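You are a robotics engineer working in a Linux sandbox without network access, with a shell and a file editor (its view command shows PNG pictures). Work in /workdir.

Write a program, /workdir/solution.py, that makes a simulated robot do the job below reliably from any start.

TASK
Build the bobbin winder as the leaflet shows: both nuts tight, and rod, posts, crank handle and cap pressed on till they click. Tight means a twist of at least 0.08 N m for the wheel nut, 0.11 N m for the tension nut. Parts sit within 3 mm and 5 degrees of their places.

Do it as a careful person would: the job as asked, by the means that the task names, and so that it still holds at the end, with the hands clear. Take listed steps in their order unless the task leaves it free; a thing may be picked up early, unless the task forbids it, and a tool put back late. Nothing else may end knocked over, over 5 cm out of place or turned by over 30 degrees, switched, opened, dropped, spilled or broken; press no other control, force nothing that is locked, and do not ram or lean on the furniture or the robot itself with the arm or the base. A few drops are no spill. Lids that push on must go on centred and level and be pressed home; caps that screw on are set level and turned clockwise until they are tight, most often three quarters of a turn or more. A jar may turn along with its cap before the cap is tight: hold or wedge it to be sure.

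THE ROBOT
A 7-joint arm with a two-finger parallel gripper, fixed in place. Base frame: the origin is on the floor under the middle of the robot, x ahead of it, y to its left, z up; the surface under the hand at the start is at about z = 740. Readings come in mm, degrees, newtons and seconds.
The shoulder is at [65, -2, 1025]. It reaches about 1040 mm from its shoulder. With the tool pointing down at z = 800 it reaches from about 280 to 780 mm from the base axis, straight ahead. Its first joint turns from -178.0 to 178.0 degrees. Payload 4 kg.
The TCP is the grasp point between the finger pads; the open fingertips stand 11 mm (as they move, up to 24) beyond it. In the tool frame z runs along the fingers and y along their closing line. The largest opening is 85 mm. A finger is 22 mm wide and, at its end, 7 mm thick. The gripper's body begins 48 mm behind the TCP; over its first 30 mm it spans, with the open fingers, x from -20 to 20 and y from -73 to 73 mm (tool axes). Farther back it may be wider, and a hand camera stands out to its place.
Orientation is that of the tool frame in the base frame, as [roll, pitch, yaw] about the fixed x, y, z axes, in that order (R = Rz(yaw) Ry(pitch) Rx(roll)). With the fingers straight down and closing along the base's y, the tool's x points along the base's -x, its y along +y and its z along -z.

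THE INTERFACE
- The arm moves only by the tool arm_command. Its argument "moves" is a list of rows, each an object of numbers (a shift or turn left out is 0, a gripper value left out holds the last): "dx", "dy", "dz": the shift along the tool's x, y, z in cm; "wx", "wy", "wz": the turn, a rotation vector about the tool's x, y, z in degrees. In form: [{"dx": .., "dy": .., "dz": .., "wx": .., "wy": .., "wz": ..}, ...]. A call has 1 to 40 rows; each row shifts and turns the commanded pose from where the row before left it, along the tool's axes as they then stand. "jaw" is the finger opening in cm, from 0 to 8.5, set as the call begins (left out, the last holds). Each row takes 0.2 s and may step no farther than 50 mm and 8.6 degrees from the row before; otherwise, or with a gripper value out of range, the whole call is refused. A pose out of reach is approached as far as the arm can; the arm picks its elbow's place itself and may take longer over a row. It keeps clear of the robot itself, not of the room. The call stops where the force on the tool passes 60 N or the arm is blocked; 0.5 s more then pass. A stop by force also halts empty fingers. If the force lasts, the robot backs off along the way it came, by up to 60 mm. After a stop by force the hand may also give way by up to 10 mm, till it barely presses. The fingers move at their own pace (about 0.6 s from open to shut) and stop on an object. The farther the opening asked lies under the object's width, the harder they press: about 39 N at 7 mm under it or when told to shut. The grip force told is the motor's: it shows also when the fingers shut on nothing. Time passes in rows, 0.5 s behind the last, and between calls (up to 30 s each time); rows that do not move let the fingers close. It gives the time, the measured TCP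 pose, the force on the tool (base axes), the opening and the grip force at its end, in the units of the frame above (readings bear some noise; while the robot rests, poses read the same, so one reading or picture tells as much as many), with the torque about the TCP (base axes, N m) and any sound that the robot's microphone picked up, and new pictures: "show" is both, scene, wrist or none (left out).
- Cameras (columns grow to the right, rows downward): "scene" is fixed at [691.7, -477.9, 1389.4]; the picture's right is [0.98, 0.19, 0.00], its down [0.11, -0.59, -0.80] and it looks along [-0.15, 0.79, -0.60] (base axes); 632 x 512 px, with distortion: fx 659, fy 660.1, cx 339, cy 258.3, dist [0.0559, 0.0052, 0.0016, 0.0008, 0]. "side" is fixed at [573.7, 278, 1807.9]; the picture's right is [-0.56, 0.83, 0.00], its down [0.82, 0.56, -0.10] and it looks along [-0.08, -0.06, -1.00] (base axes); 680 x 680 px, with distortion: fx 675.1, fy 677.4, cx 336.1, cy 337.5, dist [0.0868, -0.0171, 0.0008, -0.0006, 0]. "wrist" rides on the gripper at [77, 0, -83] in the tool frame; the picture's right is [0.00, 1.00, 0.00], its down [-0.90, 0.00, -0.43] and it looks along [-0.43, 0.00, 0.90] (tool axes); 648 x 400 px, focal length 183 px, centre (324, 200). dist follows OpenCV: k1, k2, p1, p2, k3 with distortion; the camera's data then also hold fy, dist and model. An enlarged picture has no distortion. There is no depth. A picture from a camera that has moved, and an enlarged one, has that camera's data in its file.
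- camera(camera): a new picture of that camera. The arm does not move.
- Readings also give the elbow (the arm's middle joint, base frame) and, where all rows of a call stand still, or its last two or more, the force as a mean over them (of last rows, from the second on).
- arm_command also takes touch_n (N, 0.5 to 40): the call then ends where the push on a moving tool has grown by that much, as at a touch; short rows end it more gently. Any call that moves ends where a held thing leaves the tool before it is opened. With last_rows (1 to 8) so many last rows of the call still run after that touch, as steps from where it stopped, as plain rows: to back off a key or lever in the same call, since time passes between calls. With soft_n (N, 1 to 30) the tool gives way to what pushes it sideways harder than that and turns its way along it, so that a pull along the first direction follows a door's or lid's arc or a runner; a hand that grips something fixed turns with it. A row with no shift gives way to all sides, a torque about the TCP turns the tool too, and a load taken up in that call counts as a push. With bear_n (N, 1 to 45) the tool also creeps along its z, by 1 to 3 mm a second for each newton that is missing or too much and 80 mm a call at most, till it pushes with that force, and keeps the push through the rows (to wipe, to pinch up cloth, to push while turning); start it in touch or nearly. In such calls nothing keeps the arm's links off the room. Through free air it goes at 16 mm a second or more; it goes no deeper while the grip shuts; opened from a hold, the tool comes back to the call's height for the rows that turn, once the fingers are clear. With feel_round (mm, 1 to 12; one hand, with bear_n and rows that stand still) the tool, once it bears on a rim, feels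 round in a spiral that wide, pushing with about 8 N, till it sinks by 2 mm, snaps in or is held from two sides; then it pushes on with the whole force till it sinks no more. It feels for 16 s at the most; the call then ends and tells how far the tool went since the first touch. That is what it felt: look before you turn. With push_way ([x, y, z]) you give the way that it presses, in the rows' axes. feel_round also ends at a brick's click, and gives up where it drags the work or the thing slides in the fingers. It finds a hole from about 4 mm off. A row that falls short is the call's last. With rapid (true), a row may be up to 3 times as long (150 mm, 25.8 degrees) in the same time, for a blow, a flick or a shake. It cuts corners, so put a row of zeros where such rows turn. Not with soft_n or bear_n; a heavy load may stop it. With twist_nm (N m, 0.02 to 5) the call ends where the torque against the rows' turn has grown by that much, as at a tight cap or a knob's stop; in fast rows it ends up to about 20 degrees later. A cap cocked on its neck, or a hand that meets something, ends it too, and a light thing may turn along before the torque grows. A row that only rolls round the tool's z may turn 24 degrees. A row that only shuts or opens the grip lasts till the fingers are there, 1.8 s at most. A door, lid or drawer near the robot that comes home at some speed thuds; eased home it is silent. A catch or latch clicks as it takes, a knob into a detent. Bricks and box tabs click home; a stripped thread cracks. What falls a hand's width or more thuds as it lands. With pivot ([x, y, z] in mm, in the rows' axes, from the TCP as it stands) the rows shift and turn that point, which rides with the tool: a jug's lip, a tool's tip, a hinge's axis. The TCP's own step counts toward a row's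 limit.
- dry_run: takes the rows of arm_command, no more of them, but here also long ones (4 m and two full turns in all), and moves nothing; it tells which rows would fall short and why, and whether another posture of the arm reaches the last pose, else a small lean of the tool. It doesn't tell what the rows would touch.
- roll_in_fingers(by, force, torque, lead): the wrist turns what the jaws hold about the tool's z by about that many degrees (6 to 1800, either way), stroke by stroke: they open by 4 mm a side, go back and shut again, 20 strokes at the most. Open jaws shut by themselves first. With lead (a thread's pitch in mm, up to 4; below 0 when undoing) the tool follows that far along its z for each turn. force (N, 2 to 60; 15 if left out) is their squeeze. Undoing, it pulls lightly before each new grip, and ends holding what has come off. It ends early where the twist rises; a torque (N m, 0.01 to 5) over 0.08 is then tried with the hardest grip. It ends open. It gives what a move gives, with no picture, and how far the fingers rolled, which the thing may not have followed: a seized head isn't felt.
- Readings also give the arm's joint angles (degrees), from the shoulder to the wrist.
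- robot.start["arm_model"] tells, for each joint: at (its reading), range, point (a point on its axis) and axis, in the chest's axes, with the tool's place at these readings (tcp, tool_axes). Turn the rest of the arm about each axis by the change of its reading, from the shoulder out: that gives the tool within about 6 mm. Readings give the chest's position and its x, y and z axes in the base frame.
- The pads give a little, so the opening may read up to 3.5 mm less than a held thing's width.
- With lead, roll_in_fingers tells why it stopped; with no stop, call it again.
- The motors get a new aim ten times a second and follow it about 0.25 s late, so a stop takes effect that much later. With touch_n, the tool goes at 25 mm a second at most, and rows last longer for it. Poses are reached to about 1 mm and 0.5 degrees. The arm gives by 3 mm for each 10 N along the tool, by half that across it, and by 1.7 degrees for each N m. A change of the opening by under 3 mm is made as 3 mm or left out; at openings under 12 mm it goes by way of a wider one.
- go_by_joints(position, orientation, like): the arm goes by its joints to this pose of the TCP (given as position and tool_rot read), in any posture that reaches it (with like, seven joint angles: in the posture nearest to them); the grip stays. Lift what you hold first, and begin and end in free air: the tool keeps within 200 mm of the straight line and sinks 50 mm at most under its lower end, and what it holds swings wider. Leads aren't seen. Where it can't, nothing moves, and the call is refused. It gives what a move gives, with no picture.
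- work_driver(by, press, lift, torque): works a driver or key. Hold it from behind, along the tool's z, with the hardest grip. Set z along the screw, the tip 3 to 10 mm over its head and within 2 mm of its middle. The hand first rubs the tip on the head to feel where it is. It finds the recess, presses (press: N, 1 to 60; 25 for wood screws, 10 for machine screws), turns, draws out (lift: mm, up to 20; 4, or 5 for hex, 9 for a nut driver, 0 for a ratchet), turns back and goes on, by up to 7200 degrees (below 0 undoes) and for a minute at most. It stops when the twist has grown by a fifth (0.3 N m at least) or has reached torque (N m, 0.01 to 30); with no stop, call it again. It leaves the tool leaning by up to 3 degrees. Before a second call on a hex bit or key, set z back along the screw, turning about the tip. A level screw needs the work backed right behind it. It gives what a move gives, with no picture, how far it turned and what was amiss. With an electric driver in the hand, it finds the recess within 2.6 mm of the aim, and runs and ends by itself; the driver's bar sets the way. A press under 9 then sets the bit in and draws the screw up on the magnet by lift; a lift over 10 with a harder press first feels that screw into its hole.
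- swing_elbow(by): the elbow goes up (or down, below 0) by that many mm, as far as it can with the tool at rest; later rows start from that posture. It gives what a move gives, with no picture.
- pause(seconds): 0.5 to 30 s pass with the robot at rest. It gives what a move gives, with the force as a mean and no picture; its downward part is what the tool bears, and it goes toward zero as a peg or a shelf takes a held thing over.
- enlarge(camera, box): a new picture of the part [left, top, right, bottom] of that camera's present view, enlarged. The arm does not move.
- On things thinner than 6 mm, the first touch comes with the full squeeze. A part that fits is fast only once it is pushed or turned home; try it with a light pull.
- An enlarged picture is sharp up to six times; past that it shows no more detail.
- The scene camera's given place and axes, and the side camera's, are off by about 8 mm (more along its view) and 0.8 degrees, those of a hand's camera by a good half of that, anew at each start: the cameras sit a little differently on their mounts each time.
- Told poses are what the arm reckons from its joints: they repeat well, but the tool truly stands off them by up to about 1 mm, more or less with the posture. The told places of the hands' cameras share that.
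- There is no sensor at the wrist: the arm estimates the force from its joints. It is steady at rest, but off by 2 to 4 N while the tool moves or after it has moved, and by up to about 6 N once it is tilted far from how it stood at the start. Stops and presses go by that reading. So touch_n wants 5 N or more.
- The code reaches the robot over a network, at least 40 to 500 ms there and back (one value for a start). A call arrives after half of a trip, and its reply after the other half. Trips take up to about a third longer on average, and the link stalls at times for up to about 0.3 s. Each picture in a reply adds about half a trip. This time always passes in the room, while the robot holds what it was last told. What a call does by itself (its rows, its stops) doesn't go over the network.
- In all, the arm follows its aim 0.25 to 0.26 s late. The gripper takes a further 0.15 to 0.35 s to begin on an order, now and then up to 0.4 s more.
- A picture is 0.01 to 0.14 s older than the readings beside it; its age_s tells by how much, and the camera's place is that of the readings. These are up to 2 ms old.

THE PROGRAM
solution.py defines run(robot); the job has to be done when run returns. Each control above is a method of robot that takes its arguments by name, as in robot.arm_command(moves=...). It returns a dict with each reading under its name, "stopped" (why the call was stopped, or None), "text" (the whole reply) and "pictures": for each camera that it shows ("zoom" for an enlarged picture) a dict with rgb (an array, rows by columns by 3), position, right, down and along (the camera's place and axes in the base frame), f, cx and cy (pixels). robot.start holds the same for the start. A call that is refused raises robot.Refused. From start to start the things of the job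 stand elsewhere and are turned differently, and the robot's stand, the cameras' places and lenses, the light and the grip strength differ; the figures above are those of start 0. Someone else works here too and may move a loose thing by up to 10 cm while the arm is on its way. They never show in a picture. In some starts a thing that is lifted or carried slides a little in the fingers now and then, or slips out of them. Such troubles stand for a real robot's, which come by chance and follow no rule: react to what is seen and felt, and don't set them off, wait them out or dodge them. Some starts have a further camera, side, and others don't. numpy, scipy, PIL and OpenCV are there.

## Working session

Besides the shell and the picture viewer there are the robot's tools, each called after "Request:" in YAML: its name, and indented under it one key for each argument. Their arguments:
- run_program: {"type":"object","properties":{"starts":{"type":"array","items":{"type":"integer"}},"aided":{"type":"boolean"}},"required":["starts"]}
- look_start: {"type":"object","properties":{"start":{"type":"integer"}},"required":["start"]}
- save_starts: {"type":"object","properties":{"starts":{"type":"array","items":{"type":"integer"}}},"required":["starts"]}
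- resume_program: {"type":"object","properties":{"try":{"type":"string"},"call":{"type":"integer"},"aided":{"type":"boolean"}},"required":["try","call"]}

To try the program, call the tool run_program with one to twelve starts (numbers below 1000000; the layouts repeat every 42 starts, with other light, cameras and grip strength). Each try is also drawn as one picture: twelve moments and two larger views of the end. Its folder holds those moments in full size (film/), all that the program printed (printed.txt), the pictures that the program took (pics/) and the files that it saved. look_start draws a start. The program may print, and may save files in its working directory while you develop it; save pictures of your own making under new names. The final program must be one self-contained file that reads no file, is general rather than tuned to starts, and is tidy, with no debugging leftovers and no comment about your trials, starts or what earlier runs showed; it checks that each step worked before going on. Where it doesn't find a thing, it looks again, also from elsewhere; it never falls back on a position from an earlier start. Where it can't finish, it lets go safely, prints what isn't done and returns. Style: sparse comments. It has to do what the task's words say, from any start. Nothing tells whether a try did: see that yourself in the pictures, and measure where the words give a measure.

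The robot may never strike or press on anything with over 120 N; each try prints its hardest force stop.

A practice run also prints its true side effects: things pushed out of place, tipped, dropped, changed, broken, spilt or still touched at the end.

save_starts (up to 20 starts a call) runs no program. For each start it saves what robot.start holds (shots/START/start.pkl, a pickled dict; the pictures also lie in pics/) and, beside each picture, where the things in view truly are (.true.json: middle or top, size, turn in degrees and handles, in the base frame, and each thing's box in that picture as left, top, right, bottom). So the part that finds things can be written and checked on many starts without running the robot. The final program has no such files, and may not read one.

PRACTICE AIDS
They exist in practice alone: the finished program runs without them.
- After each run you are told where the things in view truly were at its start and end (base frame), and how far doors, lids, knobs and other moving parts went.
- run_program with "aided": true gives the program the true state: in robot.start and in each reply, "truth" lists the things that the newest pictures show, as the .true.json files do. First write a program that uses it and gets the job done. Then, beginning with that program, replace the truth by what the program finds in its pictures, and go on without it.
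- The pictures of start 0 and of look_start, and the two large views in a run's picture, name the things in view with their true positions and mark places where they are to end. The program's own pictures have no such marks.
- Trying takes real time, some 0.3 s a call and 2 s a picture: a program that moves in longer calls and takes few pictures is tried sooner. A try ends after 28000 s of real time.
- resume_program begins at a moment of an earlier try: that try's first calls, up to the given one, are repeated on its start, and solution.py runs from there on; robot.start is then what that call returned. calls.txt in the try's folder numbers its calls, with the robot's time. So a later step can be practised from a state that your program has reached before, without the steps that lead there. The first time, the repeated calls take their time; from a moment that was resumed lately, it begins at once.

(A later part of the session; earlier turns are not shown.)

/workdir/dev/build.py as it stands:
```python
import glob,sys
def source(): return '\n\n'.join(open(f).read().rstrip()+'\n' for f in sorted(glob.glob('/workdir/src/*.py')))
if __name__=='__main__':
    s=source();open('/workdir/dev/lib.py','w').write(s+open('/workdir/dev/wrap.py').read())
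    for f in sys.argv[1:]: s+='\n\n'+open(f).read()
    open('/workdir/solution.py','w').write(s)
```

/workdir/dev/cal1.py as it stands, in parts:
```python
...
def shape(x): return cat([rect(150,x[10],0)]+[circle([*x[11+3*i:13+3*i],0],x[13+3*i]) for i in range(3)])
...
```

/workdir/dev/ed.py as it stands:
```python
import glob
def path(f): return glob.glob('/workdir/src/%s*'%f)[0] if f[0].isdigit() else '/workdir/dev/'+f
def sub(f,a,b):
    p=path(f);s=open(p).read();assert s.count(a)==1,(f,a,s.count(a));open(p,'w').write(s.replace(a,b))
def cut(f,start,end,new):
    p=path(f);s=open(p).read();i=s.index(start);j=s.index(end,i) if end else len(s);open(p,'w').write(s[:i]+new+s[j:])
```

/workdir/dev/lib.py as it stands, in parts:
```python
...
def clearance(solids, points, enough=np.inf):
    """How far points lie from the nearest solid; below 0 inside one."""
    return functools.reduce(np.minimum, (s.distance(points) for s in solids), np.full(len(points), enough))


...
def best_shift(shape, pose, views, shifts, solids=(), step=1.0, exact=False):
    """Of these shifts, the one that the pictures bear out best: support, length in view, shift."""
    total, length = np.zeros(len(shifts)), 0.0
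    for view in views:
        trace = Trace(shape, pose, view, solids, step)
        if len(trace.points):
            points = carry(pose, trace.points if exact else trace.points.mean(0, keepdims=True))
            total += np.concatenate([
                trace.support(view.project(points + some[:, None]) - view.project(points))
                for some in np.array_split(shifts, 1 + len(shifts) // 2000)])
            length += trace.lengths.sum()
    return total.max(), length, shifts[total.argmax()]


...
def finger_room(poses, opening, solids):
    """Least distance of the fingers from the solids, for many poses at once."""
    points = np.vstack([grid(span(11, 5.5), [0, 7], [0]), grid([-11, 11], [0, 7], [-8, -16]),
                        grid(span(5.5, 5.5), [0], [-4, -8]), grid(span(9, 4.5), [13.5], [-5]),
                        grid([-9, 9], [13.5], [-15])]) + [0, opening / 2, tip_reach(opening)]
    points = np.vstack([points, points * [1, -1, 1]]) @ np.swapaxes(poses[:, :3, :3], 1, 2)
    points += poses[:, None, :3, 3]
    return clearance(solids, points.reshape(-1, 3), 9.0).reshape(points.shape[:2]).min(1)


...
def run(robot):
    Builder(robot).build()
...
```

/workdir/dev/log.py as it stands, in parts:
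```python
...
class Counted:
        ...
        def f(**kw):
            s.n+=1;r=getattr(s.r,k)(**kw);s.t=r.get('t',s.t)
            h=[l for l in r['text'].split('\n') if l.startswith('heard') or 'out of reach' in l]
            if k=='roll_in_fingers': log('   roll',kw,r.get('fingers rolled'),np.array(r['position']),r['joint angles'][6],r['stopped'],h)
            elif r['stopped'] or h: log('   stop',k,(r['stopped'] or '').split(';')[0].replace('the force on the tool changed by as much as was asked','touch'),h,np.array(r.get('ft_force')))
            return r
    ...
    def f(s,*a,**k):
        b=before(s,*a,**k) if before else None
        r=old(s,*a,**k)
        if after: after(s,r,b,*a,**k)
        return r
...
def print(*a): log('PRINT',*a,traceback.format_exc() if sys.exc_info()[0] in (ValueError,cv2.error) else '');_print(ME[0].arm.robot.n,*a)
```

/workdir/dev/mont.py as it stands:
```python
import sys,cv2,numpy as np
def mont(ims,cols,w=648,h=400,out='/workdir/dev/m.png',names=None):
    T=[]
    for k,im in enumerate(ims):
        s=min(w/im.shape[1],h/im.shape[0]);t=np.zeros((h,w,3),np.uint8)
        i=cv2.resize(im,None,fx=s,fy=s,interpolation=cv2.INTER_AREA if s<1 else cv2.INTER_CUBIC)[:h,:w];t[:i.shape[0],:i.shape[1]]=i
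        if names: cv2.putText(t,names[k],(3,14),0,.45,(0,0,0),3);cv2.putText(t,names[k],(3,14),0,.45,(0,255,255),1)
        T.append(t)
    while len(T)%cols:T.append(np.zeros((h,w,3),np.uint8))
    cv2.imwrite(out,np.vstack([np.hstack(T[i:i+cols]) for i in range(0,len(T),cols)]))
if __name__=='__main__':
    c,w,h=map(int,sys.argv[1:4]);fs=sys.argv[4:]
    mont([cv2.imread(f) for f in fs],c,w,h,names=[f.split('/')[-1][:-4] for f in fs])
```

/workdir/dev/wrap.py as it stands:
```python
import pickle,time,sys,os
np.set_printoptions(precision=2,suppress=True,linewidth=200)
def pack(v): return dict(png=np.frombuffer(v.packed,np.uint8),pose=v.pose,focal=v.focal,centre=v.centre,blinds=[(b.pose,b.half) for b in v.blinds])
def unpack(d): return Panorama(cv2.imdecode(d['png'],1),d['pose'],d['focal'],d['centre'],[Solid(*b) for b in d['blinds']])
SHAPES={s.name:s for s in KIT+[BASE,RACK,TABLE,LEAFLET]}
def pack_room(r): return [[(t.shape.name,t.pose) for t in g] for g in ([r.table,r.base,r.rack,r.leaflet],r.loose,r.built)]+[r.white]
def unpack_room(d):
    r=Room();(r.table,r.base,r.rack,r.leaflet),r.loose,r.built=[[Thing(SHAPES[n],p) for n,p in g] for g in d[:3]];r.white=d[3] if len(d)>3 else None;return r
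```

```bash
cd /workdir; python3 dev/odd.py 044 | cut -c1-220 | head -70; for d in runs/044_start*; do echo $d snaps $(grep -c snap $d/log.txt) crack $(grep -c crack $d/log.txt) thud $(grep -c thud $d/log.txt); grep -h " mem" $d/log.txt | sed -n '1p;$p'; grep -h "roll {" $d/log.txt | sed 's/the twist.*for/T/' | awk '{printf "%s/%s/%s ", $10,$(NF-2),$(NF-1)}'; echo; done
```

```text
== 044_start19
246 <3 tyred spindle> held [-1.25 0.07 0. ] -0.2deg s36 a0.39
== 044_start46
222 <2 drive wheel> stop arm_command stopped in row 6: the held thing left the tool [] [-0.8 -1. 0.9]
222 <2 drive wheel> PRINT Setback: stopped in row 6: the held thing left the tool; the commanded pose is now the measured one.
391 <3 tyred spindle> held [-0. 0.49 -0.46] 0.0deg s-11 a0.09 | [ 0. -0.04 -4.44] -0.0deg s-6 a0.10 | [-3.72 0.16 1.17] 0.0deg s-4 a0.12 | [ 3.54 0.39 1
395 <3 tyred spindle> bytouch -5.16 True
397 <3 tyred spindle> held [-0.01 0.34 -0.01] -0.2deg s28 a0.30 | [-0.01 0.34 -0.01] -0.2deg s28 a0.30 | [-2.91 -0.02 4.38] 0.3deg s43 a0.37 SLID
402 <3 tyred spindle> bytouch -7.25 True
404 <3 tyred spindle> held [-0.01 0.52 -0.79] -0.2deg s21 a0.26 | [-0.01 0.52 -0.79] -0.2deg s21 a0.26 | [-5.37 -0.28 7.54] 0.2deg s45 a0.39 SLID
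410 <3 tyred spindle> lower (1.2, 12) [ 0.69 -0.35 4.68] F [-1.9 -1.5 8.2]
394 3 tyred spindle tries 14.7 12.7 5.4
759 11 red post tries 12.1 2.8
1013 <17 metal bobbin> held [ 0. 0.05 -2.88] 0.1deg s56 a0.56
== 044_start49
385 5 crank handle tries 14.1 13.9 14.1 1.4
595 <10 white post> inspect white post [526. 20. 746.] moved [-4.56 -0.52 -0.4 ] tilt 90 a 0.44
756 13 spool seat tries 78.7 1.6
== 044_start52
544 <10 white post> inspect white post [606. -3. 747.] moved [ 7.78 0.19 -0.07] tilt 90 a 0.45
607 11 red post tries 11.5 2.2
== 044_start53
542 <10 white post> inspect white post [214. 530. 769.] moved [ 15.22 -10.43 22.23] tilt 140 a 0.07
542 <10 white post> PRINT Setback: the white post is not where it was.
756 11 red post tries 12.1 13.3 2.7
== 044_start58
180 <1 brass collar> held [-0.01 -0.03 -2.04] -0.1deg s52 a0.56
720 <14 large spool> lower (1.2, 12) [0.74 0.32 4.25] F [-1.9 -0.9 6.5]
runs/044_start19 snaps 5 crack 0 thud 0
137 113   mem 252 158 2447
852 1695   mem 513 395 1226
870.00/-164.60/None 720.00/-165.50/None 553.00/-39.10/T 30.00/-66.70/T 2.00/-68.10/T 2.00/-69.20/T 890.00/-175.30/None 900.00/-175.50/None 361.00/-42.60/T 2.00/-48.60/T 2.00/-52.80/T 60.00/-102.30/None 
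runs/044_start46 snaps 5 crack 0 thud 0
139 104   mem 290 172 2437
1027 1818   mem 525 406 2385
860.00/-163.00/None 900.00/-162.40/None 373.00/-35.00/T 1.00/-36.10/T 2.00/-36.70/T 2.00/-37.70/T 880.00/-171.90/None 900.00/-173.00/None 373.00/-45.80/T 2.00/-51.70/T 2.00/-55.70/T 1.00/-57.60/T 
runs/044_start49 snaps 5 crack 0 thud 0
137 142   mem 264 205 2437
916 1961   mem 525 406 2808
880.00/-172.50/None 900.00/-172.80/None 373.00/-51.40/T 2.00/-52.40/T 1.00/-52.80/T 2.00/-53.60/T 890.00/-175.50/None 900.00/-176.00/None 361.00/-44.90/T 2.00/-49.50/T 2.00/-53.80/T 1.00/-56.10/T 
runs/044_start52 snaps 5 crack 0 thud 0
135 110   mem 278 201 2437
859 1704   mem 514 403 1192
870.00/-164.70/None 900.00/-164.80/None 373.00/-38.60/T 23.00/-62.50/T 2.00/-64.70/T 1.00/-65.30/T 890.00/-175.40/None 900.00/-175.80/None 373.00/-60.70/T 2.00/-64.90/T 2.00/-68.70/T 2.00/-71.50/T 
runs/044_start53 snaps 5 crack 0 thud 0
133 96   mem 269 194 2438
1056 1820   mem 511 401 2389
870.00/-166.90/None 900.00/-167.50/None 373.00/-35.70/T 1.00/-36.80/T 2.00/-37.70/T 1.00/-38.10/T 880.00/-167.70/None 900.00/-168.10/None 373.00/-34.60/T 2.00/-37.50/T 2.00/-41.40/T 2.00/-45.40/T 
runs/044_start58 snaps 5 crack 0 thud 0
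129 112   mem 274 192 2437
839 1705   mem 509 393 1140
880.00/-171.90/None 720.00/-172.30/None 553.00/-48.30/T 2.00/-49.80/T 1.00/-50.80/T 1.00/-51.70/T 850.00/-157.00/None 900.00/-157.70/None 425.00/-13.50/T 11.00/-32.50/T 2.00/-35.90/T 2.00/-38.80/T 
```

View /workdir/runs/044_start53/film.png

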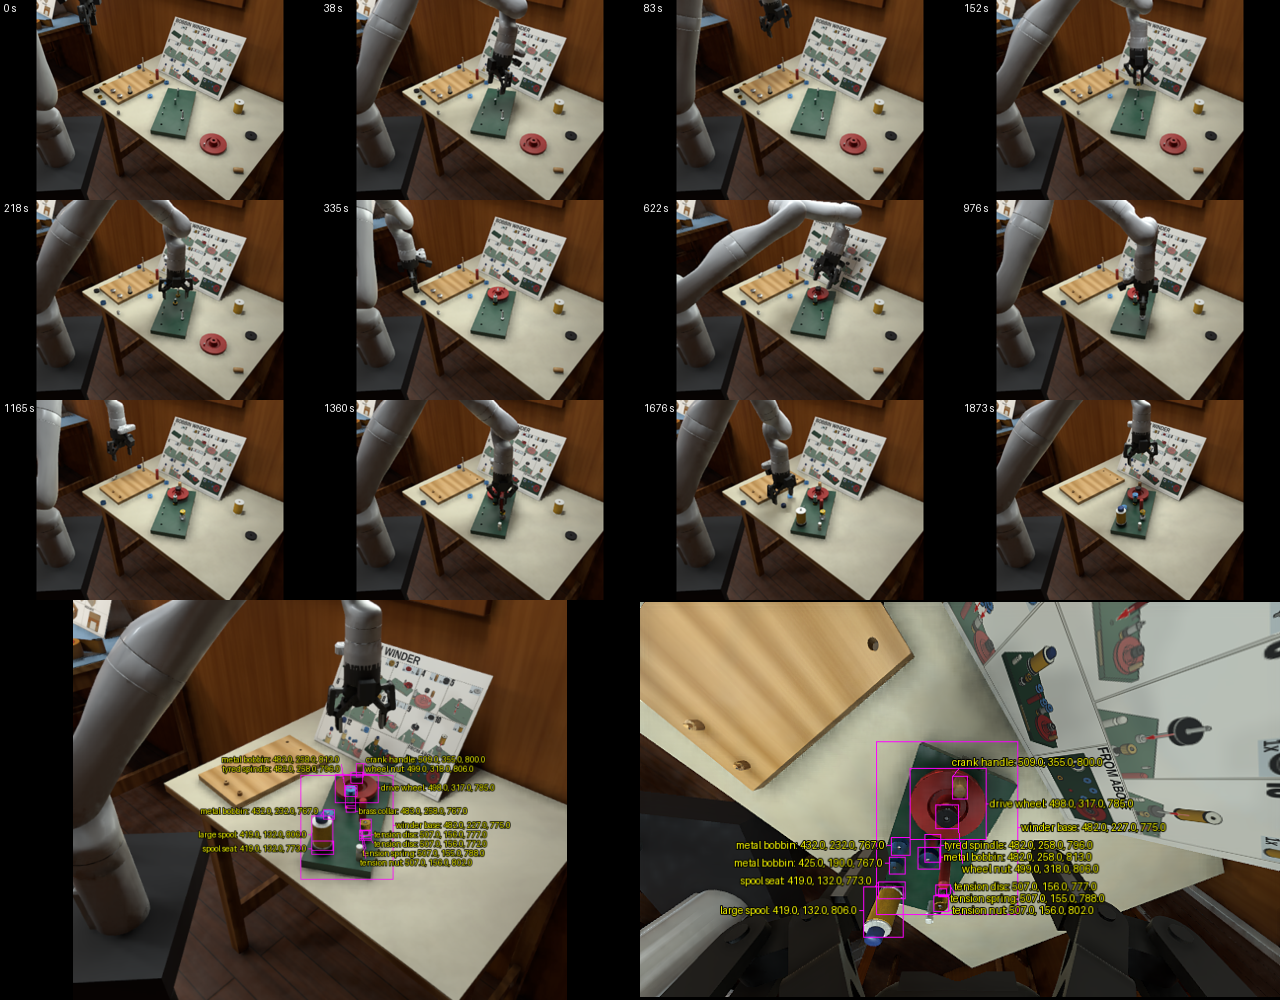

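Request:
resume_program:
  try: "039_start42"
  call: 544
  aided: true

```text
start 42: the program crashed; ended at 1271 s after 25 calls; force stops 0; side effects: none; picture: runs/045_start42/film.png
truly, at the start (base frame, mm): winder base middle [506.0, 265.0, 775.0], turned -44.0 degrees; brass collar middle [433.0, 618.0, 745.0], turned -44.0 degrees; brass collar middle [261.0, 555.0, 745.0], turned -46.0 degrees; drive wheel middle [676.0, 40.0, 753.0], turned 147.0 degrees; tyred spindle middle [672.0, 332.0, 764.0], turned -86.0 degrees; tension disc middle [250.0, 371.0, 766.0], turned -45.0 degrees; tension disc middle [291.0, 330.0, 766.0], turned -45.0 degrees; tension spring middle [480.0, 605.0, 748.0], turned 88.0 degrees; spool seat middle [815.0, 108.0, 744.0], turned 121.0 degrees; large spool middle [465.0, 104.0, 769.0], turned 38.0 degrees; metal bobbin middle [552.0, 455.0, 745.0], turned -151.0 degrees; metal bobbin middle [401.0, 223.0, 745.0], turned 117.0 degrees; metal bobbin middle [501.0, 513.0, 745.0], turned -55.0 degrees; wheel nut middle [221.0, 514.0, 746.0], turned 57.0 degrees; crank handle middle [843.0, 28.0, 748.0], turned 40.0 degrees; tension nut middle [167.0, 379.0, 746.0], turned -67.0 degrees
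truly, at the end (base frame, mm): winder base middle [506.0, 265.0, 775.0], turned -44.0 degrees; brass collar middle [533.0, 249.0, 767.0], turned -96.0 degrees; drive wheel middle [577.0, 206.0, 785.0], turned -47.0 degrees; tyred spindle middle [533.0, 249.0, 796.0], turned -130.0 degrees; tension disc middle [431.0, 278.0, 777.0], turned -143.0 degrees; tension disc middle [432.0, 279.0, 772.0], turned -127.0 degrees; tension spring middle [432.0, 279.0, 788.0], turned 21.0 degrees; spool seat middle [815.0, 108.0, 744.0], turned 121.0 degrees; large spool middle [465.0, 104.0, 769.0], turned 38.0 degrees; metal bobbin middle [552.0, 455.0, 745.0], turned -151.0 degrees; metal bobbin middle [401.0, 223.0, 745.0], turned 117.0 degrees; metal bobbin middle [501.0, 513.0, 745.0], turned -55.0 degrees; wheel nut middle [577.0, 206.0, 806.0], turned -86.0 degrees; crank handle middle [603.0, 178.0, 800.0], turned -80.0 degrees; tension nut middle [432.0, 278.0, 802.0], turned -135.0 degrees; spool rod middle [373.0, 576.0, 792.0], turned -45.0 degrees
start [99, 45]
25 bare pictures [101, 45]
Traceback (most recent call last):
  File "solution.py", line 2047, in run
    a=Arm(robot)
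  File "solution.py", line 761, in __init__
    picture = robot.start["pictures"]["wrist"]
              ~~~~~~~~~~~~~~~~~~~~~~~^^^^^^^^^
KeyError: 'wrist'
```

```bash
cd /workdir && for s in 19 52; do grep -h " mem" runs/044_start$s/log.txt | awk '{printf "%s/%s ",$4,$5}'; echo; done; cat dev/t10.py | head -40
```

```text
252/158 252/158 252/171 384/223 384/235 384/267 384/315 384/322 385/325 406/346 406/346 406/346 407/346 423/338 424/364 513/394 513/395 513/395 513/395 
278/201 278/202 278/202 380/223 380/246 380/274 380/305 380/313 380/313 412/320 412/320 412/320 412/342 425/336 425/359 514/395 514/403 514/403 514/403 
from data import *
for k in map(int,sys.argv[1:]):
    room=unpack_room(pickle.load(open(f'/tmp/found{k}.pkl','rb')));out=[];t0=time.time()
    for st in STEPS:
        home=home_of(st,room);goal=Thing(st.shape,shifted(home.pose,Z*SHORT_OF_HOME[st.finish]))
        th=next((t for t in room.loose if t.shape is st.shape),None);s=st.shape.name.split()[-1]+':';t=time.time();show=False
        for n in range(4 if th else 0):
            p=plan_part(room,th,goal,(st.rise-SHORT_OF_HOME[st.finish])/3,n)
            if not p: s+=' NONE';show=True;break
            s+=' %.1f(%d>%d%s%s)'%(p.cost,angle(p.take.pose[:3,2],-Z).round(),angle(p.leave.pose[:3,2],-Z).round(),' d%d'%p.leave.drop if p.leave.drop else '',' end' if p.width!=2*st.shape.grip[0] else '');show|=p.cost>2.2
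            if p.goal is goal: break
            th.pose=p.goal.pose;s+='@%d'%angle(th.axis,Z).round()
        if th: room.loose.remove(th)
        room.built.append(home)
        if show or time.time()-t>4: out.append(s+' %.0fs'%(time.time()-t))
    print(k,'%.0fs'%(time.time()-t0),' | '.join(out),flush=True)
```

```bash
cd /workdir/dev && python3 - <<'F'
from ed import *
sub('40',"1 + len(shifts) // 2000)","1 + len(shifts) // 250)")
sub('65',"""    points = np.vstack([points, points * [1, -1, 1]]) @ np.swapaxes(poses[:, :3, :3], 1, 2)
    points += poses[:, None, :3, 3]
    return clearance(solids, points.reshape(-1, 3), 9.0).reshape(points.shape[:2]).min(1)
""","""    points, gaps = np.vstack([points, points * [1, -1, 1]]), []
    for some in np.array_split(poses, 1 + len(poses) // 400):
        placed = points @ np.swapaxes(some[:, :3, :3], 1, 2) + some[:, None, :3, 3]
        gaps.append(clearance(solids, placed.reshape(-1, 3), 9.0).reshape(placed.shape[:2]).min(1))
    return np.concatenate(gaps)
""")
F
cd .. && python3 dev/build.py && cd dev && OMP_NUM_THREADS=1 python3 t25.py | head -2; cat t24.py
```

```text
[94, 43]
brass collar [100, 47] [0.79] 0.2 | brass collar [104, 48] [1.44] 0.3 | drive wheel [104, 46] [0.55] 0.2 | tyred spindle [104, 49] [0.71] 0.4 | wheel nut [106, 52] [1.16] 0.6 | crank handle [115, 54] [5.06, 3.53] 7.5 | tension disc [115, 54] [0.68] 0.1 | tension disc [115, 54] [1.3] 0.1 | tension spring [115, 54] [0.49] 0.3 | tension nut [115, 60] [0.97] 0.6 | white post [115, 56] [4.76, 4.12] 5.1 | red post [115, 58] [0.05] 1.0 | spool rod [115, 61] [0.58] 0.7 | spool seat [136, 84] [2.68] 3.3 | large spool [136, 84] [0.05] 0.5 | cap [136, 84] [0.49] 0.2 | metal bobbin [136, 84] [0.71] 0.1 | metal bobbin [136, 84] [0.71] 0.1 | metal bobbin [136,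 84] [0.71] 0.1 | 21.309082984924316
# whole finder on first surveys of saved runs; LIB=lib_old for the other build
import sys,os,json,glob
exec('from %s import *'%os.environ.get('LIB','lib'))
for run in sys.argv[1:]:
    k=int(run.split('start')[1])%42;t=json.load(open(glob.glob(f'/workdir/shots/{k}/pics/000_s*.true.json')[-1]));T=t['things'] if isinstance(t,dict) else t
    d=pickle.load(open(glob.glob('/workdir/runs/%s/survey1??.pkl'%run)[0],'rb'));room=unpack_room(d['room']);V=[unpack(v) for v in d['pan']];del d;t0=time.time()
    W=[v.shrunk(4) for v in V];room.fit_furniture(W);room.loose=racked_parts(room,V,KIT);w=list(KIT)
    for g in room.loose: w.remove(g.shape)
    F=find_parts(room,V,blobs(room,W),w,room.white);room.loose+=F
    for g in F: w.remove(g.shape)
    out=[]
    for b in room.loose:
        tr=min(T,key=lambda t:norm(b.middle-t['centre']));d=norm(b.middle-tr['centre']);til=angle(b.axis,Z)
        bad=(b.shape not in(CAP,GUIDE,ROD,RED_POST) or d<12) and (tr['name']!=b.shape.name or d>3 or abs(np.sin(np.radians(til))-np.sin(np.radians(tr['tilt'])))>.3)
        if bad or b.agreement<.31: out.append('%s%s t%d a%.2f'%('!!%s %.0f '%(tr['name'],d) if bad else '',b.shape.name,til,b.agreement))
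    print(run,'%.0fs'%(time.time()-t0),'mean %.3f'%np.mean([b.agreement for b in room.loose]),'missing',[s.name for s in w],out,flush=True)
```

Request:
run_program:
  starts: [20,21,22,23,24,25]

```text
start 20: the program ran to its end; ended at 2251 s after 1571 calls; force stops 0; side effects: none; picture: runs/046_start20/film.png
truly, at the start (base frame, mm): winder base middle [459.0, -207.0, 775.0], turned -90.0 degrees; brass collar middle [301.0, -175.0, 745.0], turned 130.0 degrees; brass collar middle [568.0, -250.0, 745.0], turned -114.0 degrees; drive wheel middle [325.0, -507.0, 753.0], turned -81.0 degrees; tyred spindle middle [615.0, -50.0, 764.0], turned 97.0 degrees; tension disc middle [339.0, 85.0, 766.0], turned -90.0 degrees; tension disc middle [339.0, 27.0, 766.0], turned -90.0 degrees; tension spring middle [452.0, 102.0, 764.0], turned 32.0 degrees; spool seat middle [587.0, -563.0, 744.0], turned 92.0 degrees; large spool middle [448.0, -492.0, 769.0], turned 170.0 degrees; metal bobbin middle [347.0, -228.0, 745.0], turned 103.0 degrees; metal bobbin middle [400.0, 204.0, 745.0], turned 17.0 degrees; metal bobbin middle [312.0, -33.0, 745.0], turned -151.0 degrees; wheel nut middle [626.0, 93.0, 746.0], turned 89.0 degrees; crank handle middle [520.0, -397.0, 748.0], turned -139.0 degrees; tension nut middle [286.0, 135.0, 746.0], turned -116.0 degrees
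truly, at the end (base frame, mm): winder base middle [459.0, -208.0, 775.0], turned -90.0 degrees; brass collar middle [467.0, -238.0, 767.0], turned 88.0 degrees; brass collar middle [467.0, -299.0, 767.0], turned 156.0 degrees; drive wheel middle [467.0, -300.0, 785.0], turned -90.0 degrees; tyred spindle middle [467.0, -238.0, 796.0], turned -2.0 degrees; tension disc middle [418.0, -145.0, 777.0], turned 174.0 degrees; tension disc middle [417.0, -145.0, 772.0], turned -173.0 degrees; tension spring middle [417.0, -145.0, 788.0], turned -53.0 degrees; spool seat middle [495.0, -100.0, 773.0], turned 144.0 degrees; large spool middle [495.0, -99.0, 806.0], turned 80.0 degrees; metal bobbin middle [505.0, -157.0, 767.0], turned 13.0 degrees; metal bobbin middle [467.0, -238.0, 813.0], turned -98.0 degrees; metal bobbin middle [509.0, -199.0, 767.0], turned 112.0 degrees; wheel nut middle [467.0, -300.0, 806.0], turned -8.0 degrees; crank handle middle [467.0, -339.0, 800.0], turned 98.0 degrees; tension nut middle [417.0, -146.0, 802.0], turned 131.0 degrees
Setback: the drive wheel is not where it was.
Setback: stopped in row 1: the held thing left the tool; the commanded pose is now the measured one.
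Setback: stopped in row 4: the held thing left the tool; the commanded pose is now the measured one.
Setback: stopped in row 17: the held thing left the tool; the commanded pose is now the measured one.
Setback: stopped in row 12: the held thing left the tool; the commanded pose is now the measured one.
The bobbin winder is built.

start 21: the program ran to its end; ended at 2055 s after 1076 calls; force stops 0; side effects: none; picture: runs/046_start21/film.png
truly, at the start (base frame, mm): winder base middle [441.0, 291.0, 775.0], turned -43.0 degrees; brass collar middle [293.0, 509.0, 761.0], turned 69.0 degrees; brass collar middle [518.0, 404.0, 745.0], turned -97.0 degrees; drive wheel middle [645.0, 45.0, 753.0], turned -126.0 degrees; tyred spindle middle [216.0, 410.0, 780.0], turned -38.0 degrees; tension disc middle [144.0, 406.0, 766.0], turned -45.0 degrees; tension disc middle [185.0, 365.0, 766.0], turned -45.0 degrees; tension spring middle [72.0, 375.0, 748.0], turned 104.0 degrees; spool seat middle [498.0, 43.0, 744.0], turned -153.0 degrees; large spool middle [376.0, 119.0, 769.0], turned 1.0 degrees; metal bobbin middle [338.0, 202.0, 745.0], turned 156.0 degrees; metal bobbin middle [292.0, 649.0, 752.0], turned 133.0 degrees; metal bobbin middle [376.0, 642.0, 745.0], turned 128.0 degrees; wheel nut middle [364.0, 582.0, 746.0], turned 136.0 degrees; crank handle middle [582.0, -55.0, 748.0], turned -152.0 degrees; tension nut middle [327.0, 453.0, 746.0], turned -107.0 degrees
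truly, at the end (base frame, mm): winder base middle [441.0, 291.0, 775.0], turned -43.0 degrees; brass collar middle [468.0, 276.0, 767.0], turned 11.0 degrees; brass collar middle [513.0, 234.0, 767.0], turned -155.0 degrees; drive wheel middle [513.0, 234.0, 785.0], turned -44.0 degrees; tyred spindle middle [468.0, 276.0, 796.0], turned -97.0 degrees; tension disc middle [367.0, 303.0, 777.0], turned -81.0 degrees; tension disc middle [367.0, 303.0, 772.0], turned -66.0 degrees; tension spring middle [366.0, 304.0, 788.0], turned 37.0 degrees; spool seat middle [387.0, 391.0, 773.0], turned 174.0 degrees; large spool middle [386.0, 391.0, 806.0], turned -59.0 degrees; metal bobbin middle [436.0, 359.0, 767.0], turned 99.0 degrees; metal bobbin middle [468.0, 276.0, 813.0], turned -28.0 degrees; metal bobbin middle [469.0, 333.0, 767.0], turned 25.0 degrees; wheel nut middle [513.0, 234.0, 806.0], turned 57.0 degrees; crank handle middle [541.0, 207.0, 800.0], turned 148.0 degrees; tension nut middle [367.0, 303.0, 802.0], turned 51.0 degrees
Setback: the tension spring is not where it was.
The bobbin winder is built.

start 22: the program ran to its end; ended at 1900 s after 1040 calls; force stops 0; side effects: none; picture: runs/046_start22/film.png
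truly, at the start (base frame, mm): winder base middle [412.0, 291.0, 775.0], turned -47.0 degrees; brass collar middle [266.0, 205.0, 745.0], turned -105.0 degrees; brass collar middle [233.0, 239.0, 745.0], turned 145.0 degrees; drive wheel middle [654.0, 57.0, 753.0], turned 98.0 degrees; tyred spindle middle [419.0, 460.0, 764.0], turned -118.0 degrees; tension disc middle [144.0, 406.0, 766.0], turned -45.0 degrees; tension disc middle [185.0, 365.0, 766.0], turned -45.0 degrees; tension spring middle [216.0, 472.0, 764.0], turned -110.0 degrees; spool seat middle [619.0, 186.0, 744.0], turned -1.0 degrees; large spool middle [591.0, 295.0, 769.0], turned 94.0 degrees; metal bobbin middle [367.0, 639.0, 745.0], turned -154.0 degrees; metal bobbin middle [21.0, 455.0, 745.0], turned -175.0 degrees; metal bobbin middle [212.0, 570.0, 761.0], turned -174.0 degrees; wheel nut middle [120.0, 334.0, 746.0], turned -143.0 degrees; crank handle middle [489.0, 82.0, 748.0], turned 60.0 degrees; tension nut middle [205.0, 308.0, 746.0], turned 50.0 degrees
truly, at the end (base frame, mm): winder base middle [412.0, 291.0, 775.0], turned -47.0 degrees; brass collar middle [480.0, 230.0, 767.0], turned -175.0 degrees; brass collar middle [438.0, 274.0, 767.0], turned 47.0 degrees; drive wheel middle [480.0, 230.0, 785.0], turned -47.0 degrees; tyred spindle middle [438.0, 274.0, 796.0], turned -180.0 degrees; tension disc middle [338.0, 306.0, 777.0], turned -61.0 degrees; tension disc middle [338.0, 306.0, 772.0], turned -62.0 degrees; tension spring middle [339.0, 306.0, 788.0], turned -172.0 degrees; spool seat middle [364.0, 394.0, 773.0], turned 59.0 degrees; large spool middle [363.0, 394.0, 806.0], turned 33.0 degrees; metal bobbin middle [411.0, 358.0, 767.0], turned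 92.0 degrees; metal bobbin middle [438.0, 274.0, 813.0], turned 41.0 degrees; metal bobbin middle [443.0, 330.0, 767.0], turned 125.0 degrees; wheel nut middle [481.0, 229.0, 806.0], turned 60.0 degrees; crank handle middle [507.0, 201.0, 800.0], turned -56.0 degrees; tension nut middle [338.0, 307.0, 802.0], turned -103.0 degrees
Setback: the brass collar is not where it was.
The bobbin winder is built.

start 23: the program ran to its end; ended at 1973 s after 913 calls; force stops 0; side effects: none; picture: runs/046_start23/film.png
truly, at the start (base frame, mm): winder base middle [491.0, -184.0, 775.0], turned 75.0 degrees; brass collar middle [274.0, 51.0, 745.0], turned -46.0 degrees; brass collar middle [601.0, 200.0, 745.0], turned -46.0 degrees; drive wheel middle [388.0, -452.0, 753.0], turned -95.0 degrees; tyred spindle middle [550.0, 194.0, 764.0], turned -25.0 degrees; tension disc middle [339.0, 85.0, 766.0], turned -90.0 degrees; tension disc middle [339.0, 27.0, 766.0], turned -90.0 degrees; tension spring middle [272.0, 193.0, 748.0], turned 82.0 degrees; spool seat middle [359.0, -562.0, 744.0], turned 103.0 degrees; large spool middle [503.0, -459.0, 769.0], turned -41.0 degrees; metal bobbin middle [300.0, -89.0, 745.0], turned 119.0 degrees; metal bobbin middle [623.0, 80.0, 745.0], turned -123.0 degrees; metal bobbin middle [394.0, 190.0, 745.0], turned -148.0 degrees; wheel nut middle [663.0, 172.0, 746.0], turned 179.0 degrees; crank handle middle [300.0, -585.0, 748.0], turned 176.0 degrees; tension nut middle [401.0, 43.0, 762.0], turned -87.0 degrees
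truly, at the end (base frame, mm): winder base middle [491.0, -184.0, 775.0], turned 75.0 degrees; brass collar middle [507.0, -93.0, 767.0], turned 24.0 degrees; brass collar middle [490.0, -153.0, 767.0], turned 22.0 degrees; drive wheel middle [506.0, -93.0, 785.0], turned 73.0 degrees; tyred spindle middle [491.0, -153.0, 796.0], turned -47.0 degrees; tension disc middle [516.0, -255.0, 777.0], turned -23.0 degrees; tension disc middle [515.0, -255.0, 772.0], turned -7.0 degrees; tension spring middle [514.0, -256.0, 788.0], turned 125.0 degrees; spool seat middle [428.0, -279.0, 773.0], turned -53.0 degrees; large spool middle [428.0, -278.0, 806.0], turned -172.0 degrees; metal bobbin middle [433.0, -220.0, 767.0], turned 180.0 degrees; metal bobbin middle [441.0, -179.0, 767.0], turned -115.0 degrees; metal bobbin middle [491.0, -153.0, 813.0], turned -133.0 degrees; wheel nut middle [507.0, -93.0, 806.0], turned -113.0 degrees; crank handle middle [518.0, -56.0, 800.0], turned 74.0 degrees; tension nut middle [515.0, -255.0, 802.0], turned -92.0 degrees
The bobbin winder is built.

start 24: the program ran to its end; ended at 2073 s after 931 calls; force stops 0; side effects: none; picture: runs/046_start24/film.png
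truly, at the start (base frame, mm): winder base middle [469.0, -269.0, 775.0], turned 1.0 degrees; brass collar middle [610.0, -167.0, 745.0], turned -14.0 degrees; brass collar middle [272.0, 96.0, 745.0], turned -39.0 degrees; drive wheel middle [468.0, -526.0, 753.0], turned -69.0 degrees; tyred spindle middle [531.0, 36.0, 780.0], turned -134.0 degrees; tension disc middle [339.0, 35.0, 766.0], turned -90.0 degrees; tension disc middle [339.0, -23.0, 766.0], turned -90.0 degrees; tension spring middle [370.0, 151.0, 748.0], turned 35.0 degrees; spool seat middle [329.0, -443.0, 744.0], turned 36.0 degrees; large spool middle [311.0, -520.0, 769.0], turned -97.0 degrees; metal bobbin middle [492.0, 100.0, 761.0], turned 145.0 degrees; metal bobbin middle [560.0, -135.0, 745.0], turned -123.0 degrees; metal bobbin middle [612.0, -122.0, 745.0], turned -109.0 degrees; wheel nut middle [638.0, 2.0, 746.0], turned 144.0 degrees; crank handle middle [355.0, -624.0, 748.0], turned 125.0 degrees; tension nut middle [597.0, -68.0, 746.0], turned -109.0 degrees
truly, at the end (base frame, mm): winder base middle [469.0, -269.0, 775.0], turned 1.0 degrees; brass collar middle [561.0, -258.0, 767.0], turned 130.0 degrees; brass collar middle [500.0, -260.0, 767.0], turned -38.0 degrees; drive wheel middle [561.0, -258.0, 785.0], turned -1.0 degrees; tyred spindle middle [499.0, -260.0, 796.0], turned -132.0 degrees; tension disc middle [408.0, -313.0, 777.0], turned -83.0 degrees; tension disc middle [408.0, -312.0, 772.0], turned -66.0 degrees; tension spring middle [407.0, -312.0, 788.0], turned 50.0 degrees; spool seat middle [361.0, -236.0, 773.0], turned 31.0 degrees; large spool middle [360.0, -236.0, 806.0], turned -89.0 degrees; metal bobbin middle [499.0, -260.0, 813.0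], turned 146.0 degrees; metal bobbin middle [419.0, -224.0, 767.0], turned -166.0 degrees; metal bobbin middle [460.0, -219.0, 767.0], turned -152.0 degrees; wheel nut middle [561.0, -258.0, 806.0], turned 148.0 degrees; crank handle middle [600.0, -258.0, 800.0], turned 58.0 degrees; tension nut middle [408.0, -312.0, 802.0], turned 153.0 degrees
The bobbin winder is built.

start 25: the program ran to its end; ended at 2201 s after 1026 calls; force stops 0; side effects: none; picture: runs/046_start25/film.png
truly, at the start (base frame, mm): winder base middle [471.0, 136.0, 775.0], turned 141.0 degrees; brass collar middle [541.0, 357.0, 745.0], turned -96.0 degrees; brass collar middle [636.0, 206.0, 745.0], turned 46.0 degrees; drive wheel middle [655.0, -38.0, 753.0], turned -92.0 degrees; tyred spindle middle [367.0, 582.0, 764.0], turned 79.0 degrees; tension disc middle [250.0, 300.0, 766.0], turned -45.0 degrees; tension disc middle [291.0, 259.0, 766.0], turned -45.0 degrees; tension spring middle [214.0, 275.0, 748.0], turned -175.0 degrees; spool seat middle [847.0, 8.0, 744.0], turned -36.0 degrees; large spool middle [683.0, -177.0, 769.0], turned 119.0 degrees; metal bobbin middle [335.0, 474.0, 761.0], turned 0.0 degrees; metal bobbin middle [487.0, 450.0, 745.0], turned 7.0 degrees; metal bobbin middle [301.0, 333.0, 761.0], turned 40.0 degrees; wheel nut middle [199.0, 322.0, 762.0], turned -145.0 degrees; crank handle middle [797.0, -71.0, 748.0], turned 141.0 degrees; tension nut middle [493.0, 289.0, 746.0], turned 97.0 degrees
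truly, at the end (base frame, mm): winder base middle [471.0, 136.0, 775.0], turned 141.0 degrees; brass collar middle [395.0, 187.0, 767.0], turned -83.0 degrees; brass collar middle [442.0, 149.0, 767.0], turned 41.0 degrees; drive wheel middle [395.0, 187.0, 785.0], turned 141.0 degrees; tyred spindle middle [442.0, 148.0, 796.0], turned -12.0 degrees; tension disc middle [546.0, 129.0, 777.0], turned 156.0 degrees; tension disc middle [546.0, 130.0, 772.0], turned 148.0 degrees; tension spring middle [545.0, 128.0, 788.0], turned 41.0 degrees; spool seat middle [532.0, 39.0, 773.0], turned 90.0 degrees; large spool middle [533.0, 40.0, 806.0], turned 5.0 degrees; metal bobbin middle [442.0, 148.0, 813.0], turned -100.0 degrees; metal bobbin middle [446.0, 92.0, 767.0], turned -70.0 degrees; metal bobbin middle [481.0, 68.0, 767.0], turned -8.0 degrees; wheel nut middle [395.0, 187.0, 806.0], turned 131.0 degrees; crank handle middle [364.0, 211.0, 800.0], turned 89.0 degrees; tension nut middle [546.0, 129.0, 802.0], turned -31.0 degrees
Setback: stopped in row 4: the held thing left the tool; the commanded pose is now the measured one.
The bobbin winder is built.
```

```bash
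cd /workdir && cp solution.py dev/solution_046.py; ls runs/046_start20 runs/046_start20/film; head -5 runs/046_start20/calls.txt | cut -c1-300; grep -c . runs/046_start20/calls.txt; grep -i "roll_in\|snap\|thud\|left the" runs/046_start20/calls.txt | cut -c1-260 | head -30; sort -k2 -n /tmp/memmon.txt | head -2
```

```text
runs/046_start20:
calls.txt
film
film.png
pics
printed.txt
solution.py

runs/046_start20/film:
00_0s.png
01_52s.png
02_84s.png
03_169s.png
04_279s.png
05_472s.png
06_779s.png
07_1066s.png
08_1332s.png
09_1648s.png
10_1925s.png
11_2251s.png
1 1.2 s arm_command
2 8.3 s go_by_joints
3 9.7 s pause
4 9.8 s camera
5 13.4 s arm_command
1571
427 540.4 s roll_in_fingers
428 599.7 s roll_in_fingers
429 662.5 s roll_in_fingers
430 674.2 s roll_in_fingers
431 686.3 s roll_in_fingers
432 698.4 s roll_in_fingers
901 1261.3 s roll_in_fingers
902 1332.5 s roll_in_fingers
903 1372.5 s roll_in_fingers
904 1384.2 s roll_in_fingers
905 1398.0 s roll_in_fingers
nohup: failed to run command 'setsid': No such file or directory
```

```bash
cd /workdir && (nohup dev/memmon.sh > /tmp/memmon.txt 2>&1 &) ; cat > dev/ends.py <<'F'
# montage of the end views of a run: crop of the scene picture round the green base + the wrist view
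import sys,glob,cv2,numpy as np
rows=[]
for d in sorted(glob.glob('/workdir/runs/%s_start*'%sys.argv[1])):
    im=cv2.imread(sorted(glob.glob(d+'/film/*.png'))[-1]);f=im.astype(float)+8
    m=((f[...,1]/f[...,2]>1.2)&(f[...,1]>f[...,0]*1.03)&(f[...,1]>35)).astype('uint8');m=cv2.morphologyEx(m,cv2.MORPH_OPEN,np.ones((5,5)));m=cv2.dilate(m,np.ones((15,15)))
    n,l,st,c=cv2.connectedComponentsWithStats(m);k=1+st[1:,4].argmax();x,y=st[k,0]+st[k,2]/2,st[k,1]+st[k,3]/2-12
    a=cv2.resize(cv2.getRectSubPix(im,(210,150),(x,y)),(630,450),interpolation=cv2.INTER_CUBIC);a=np.clip(a*(225/np.percentile(a,97)),0,255).astype('uint8')
    cv2.putText(a,d.split('/')[-1],(5,20),0,.6,(0,0,255),2);rows.append(a)
while len(rows)%2: rows.append(rows[0]*0)
cv2.imwrite('/workdir/dev/m.png',np.vstack([np.hstack(rows[i:i+2]) for i in range(0,len(rows),2)]))
F
python3 dev/ends.py 046; for d in runs/046_start*; do echo $d $(grep roll_in $d/calls.txt | awk '{printf "%d ", $2-p; p=$2}'); done
```

```text
runs/046_start20 540 59 62 11 12 12 562 71 40 11 13
runs/046_start21 496 72 49 12 11 11 557 70 47 11 11 11
runs/046_start22 602 60 62 11 11 11 365 70 47 11 11 11
runs/046_start23 528 71 39 11 12 12 411 70 51 12 11 11
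runs/046_start24 550 72 49 12 11 12 463 71 48 11 11 11
runs/046_start25 553 60 62 11 12 11 442 72 48 12 11 12
```

View /workdir/dev/m.png

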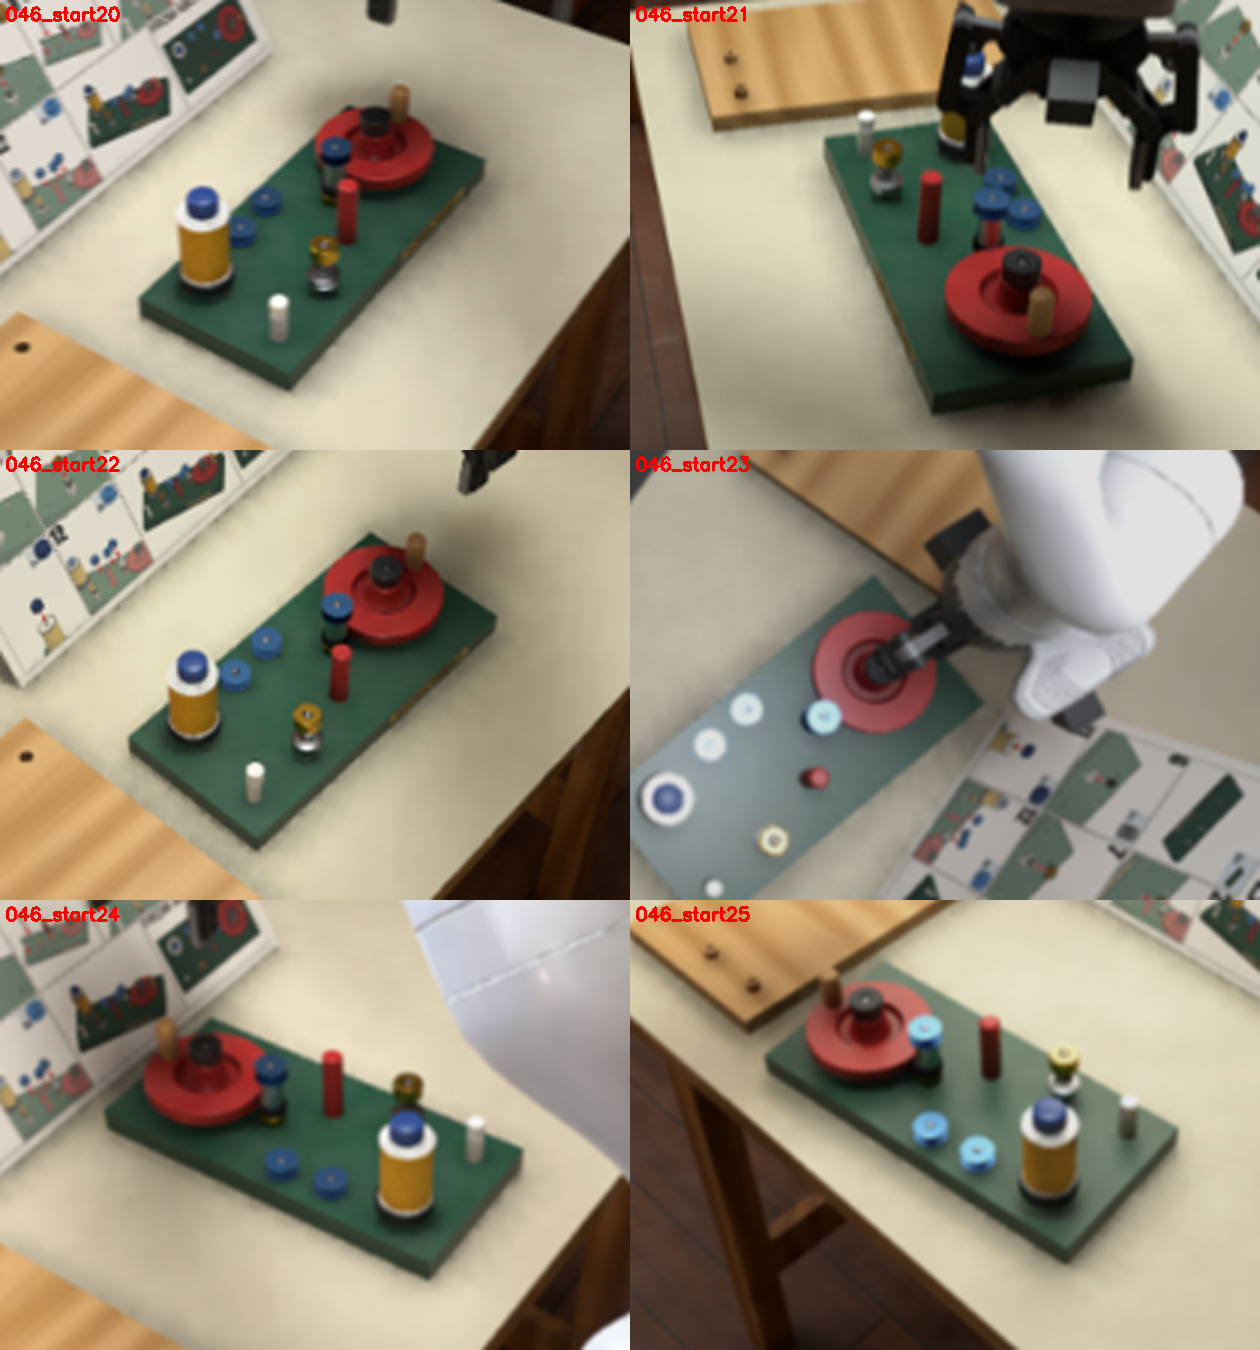

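```bash
cd /workdir && ls runs/046_start20/pics | head -8; ls runs/046_start20/pics | wc -l; python3 - <<'F'
L=[l.split() for l in open('runs/046_start20/calls.txt')]
n=0;last=-100;
for i,l in enumerate(L):
    if l[3] in('camera','enlarge'): n+=1
    if all(x[3]=='enlarge' for x in L[i:i+4]) and len(L[i:i+4])==4:
        if i-last>25: print('survey at call',l[0],l[1],'pic',n,[x[3][:3] for x in L[i-16:i]])
        last=i
F
```

```text
000_scene.json
000_scene.png
000_side.json
000_side.png
000_wrist.json
000_wrist.png
005_wrist.json
005_wrist.png
1518
survey at call 47 62.1 pic 23 ['arm', 'pau', 'cam', 'enl', 'enl', 'arm', 'pau', 'cam', 'enl', 'enl', 'arm', 'arm', 'go_', 'arm', 'pau', 'cam']
survey at call 212 255.3 pic 114 ['pau', 'enl', 'arm', 'pau', 'enl', 'arm', 'pau', 'enl', 'arm', 'pau', 'enl', 'arm', 'arm', 'arm', 'pau', 'cam']
survey at call 467 753.0 pic 244 ['enl', 'arm', 'arm', 'arm', 'arm', 'pau', 'enl', 'arm', 'arm', 'arm', 'arm', 'arm', 'arm', 'arm', 'pau', 'cam']
survey at call 728 1060.4 pic 364 ['arm', 'pau', 'enl', 'arm', 'arm', 'arm', 'arm', 'arm', 'pau', 'enl', 'arm', 'arm', 'arm', 'arm', 'pau', 'cam']
survey at call 1049 1624.6 pic 515 ['arm', 'pau', 'enl', 'arm', 'arm', 'arm', 'pau', 'enl', 'arm', 'arm', 'arm', 'arm', 'arm', 'arm', 'pau', 'cam']
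survey at call 1228 1836.4 pic 608 ['arm', 'pau', 'enl', 'arm', 'arm', 'arm', 'pau', 'enl', 'arm', 'arm', 'arm', 'arm', 'arm', 'arm', 'pau', 'cam']
```

```bash
cd /workdir && python3 - <<'F'
import glob,subprocess
P=sorted(glob.glob('runs/046_start20/pics/*.png'),key=lambda p:int(p.split('/')[-1].split('_')[0]))
P=[p for p in P if not p.split('/')[-1].startswith('000')]
print(len(P))
sel=[]
for n in (244,364,515,608): sel+=P[n-5:n-2]
print(sel)
subprocess.run(['python3','dev/mont.py','3','420','260']+sel)
F
```

```text
756
['runs/046_start20/pics/490_zoom.png', 'runs/046_start20/pics/493_zoom.png', 'runs/046_start20/pics/500_zoom.png', 'runs/046_start20/pics/760_zoom.png', 'runs/046_start20/pics/763_zoom.png', 'runs/046_start20/pics/770_zoom.png', 'runs/046_start20/pics/1089_zoom.png', 'runs/046_start20/pics/1092_zoom.png', 'runs/046_start20/pics/1097_zoom.png', 'runs/046_start20/pics/1270_zoom.png', 'runs/046_start20/pics/1273_zoom.png', 'runs/046_start20/pics/1278_zoom.png']
```

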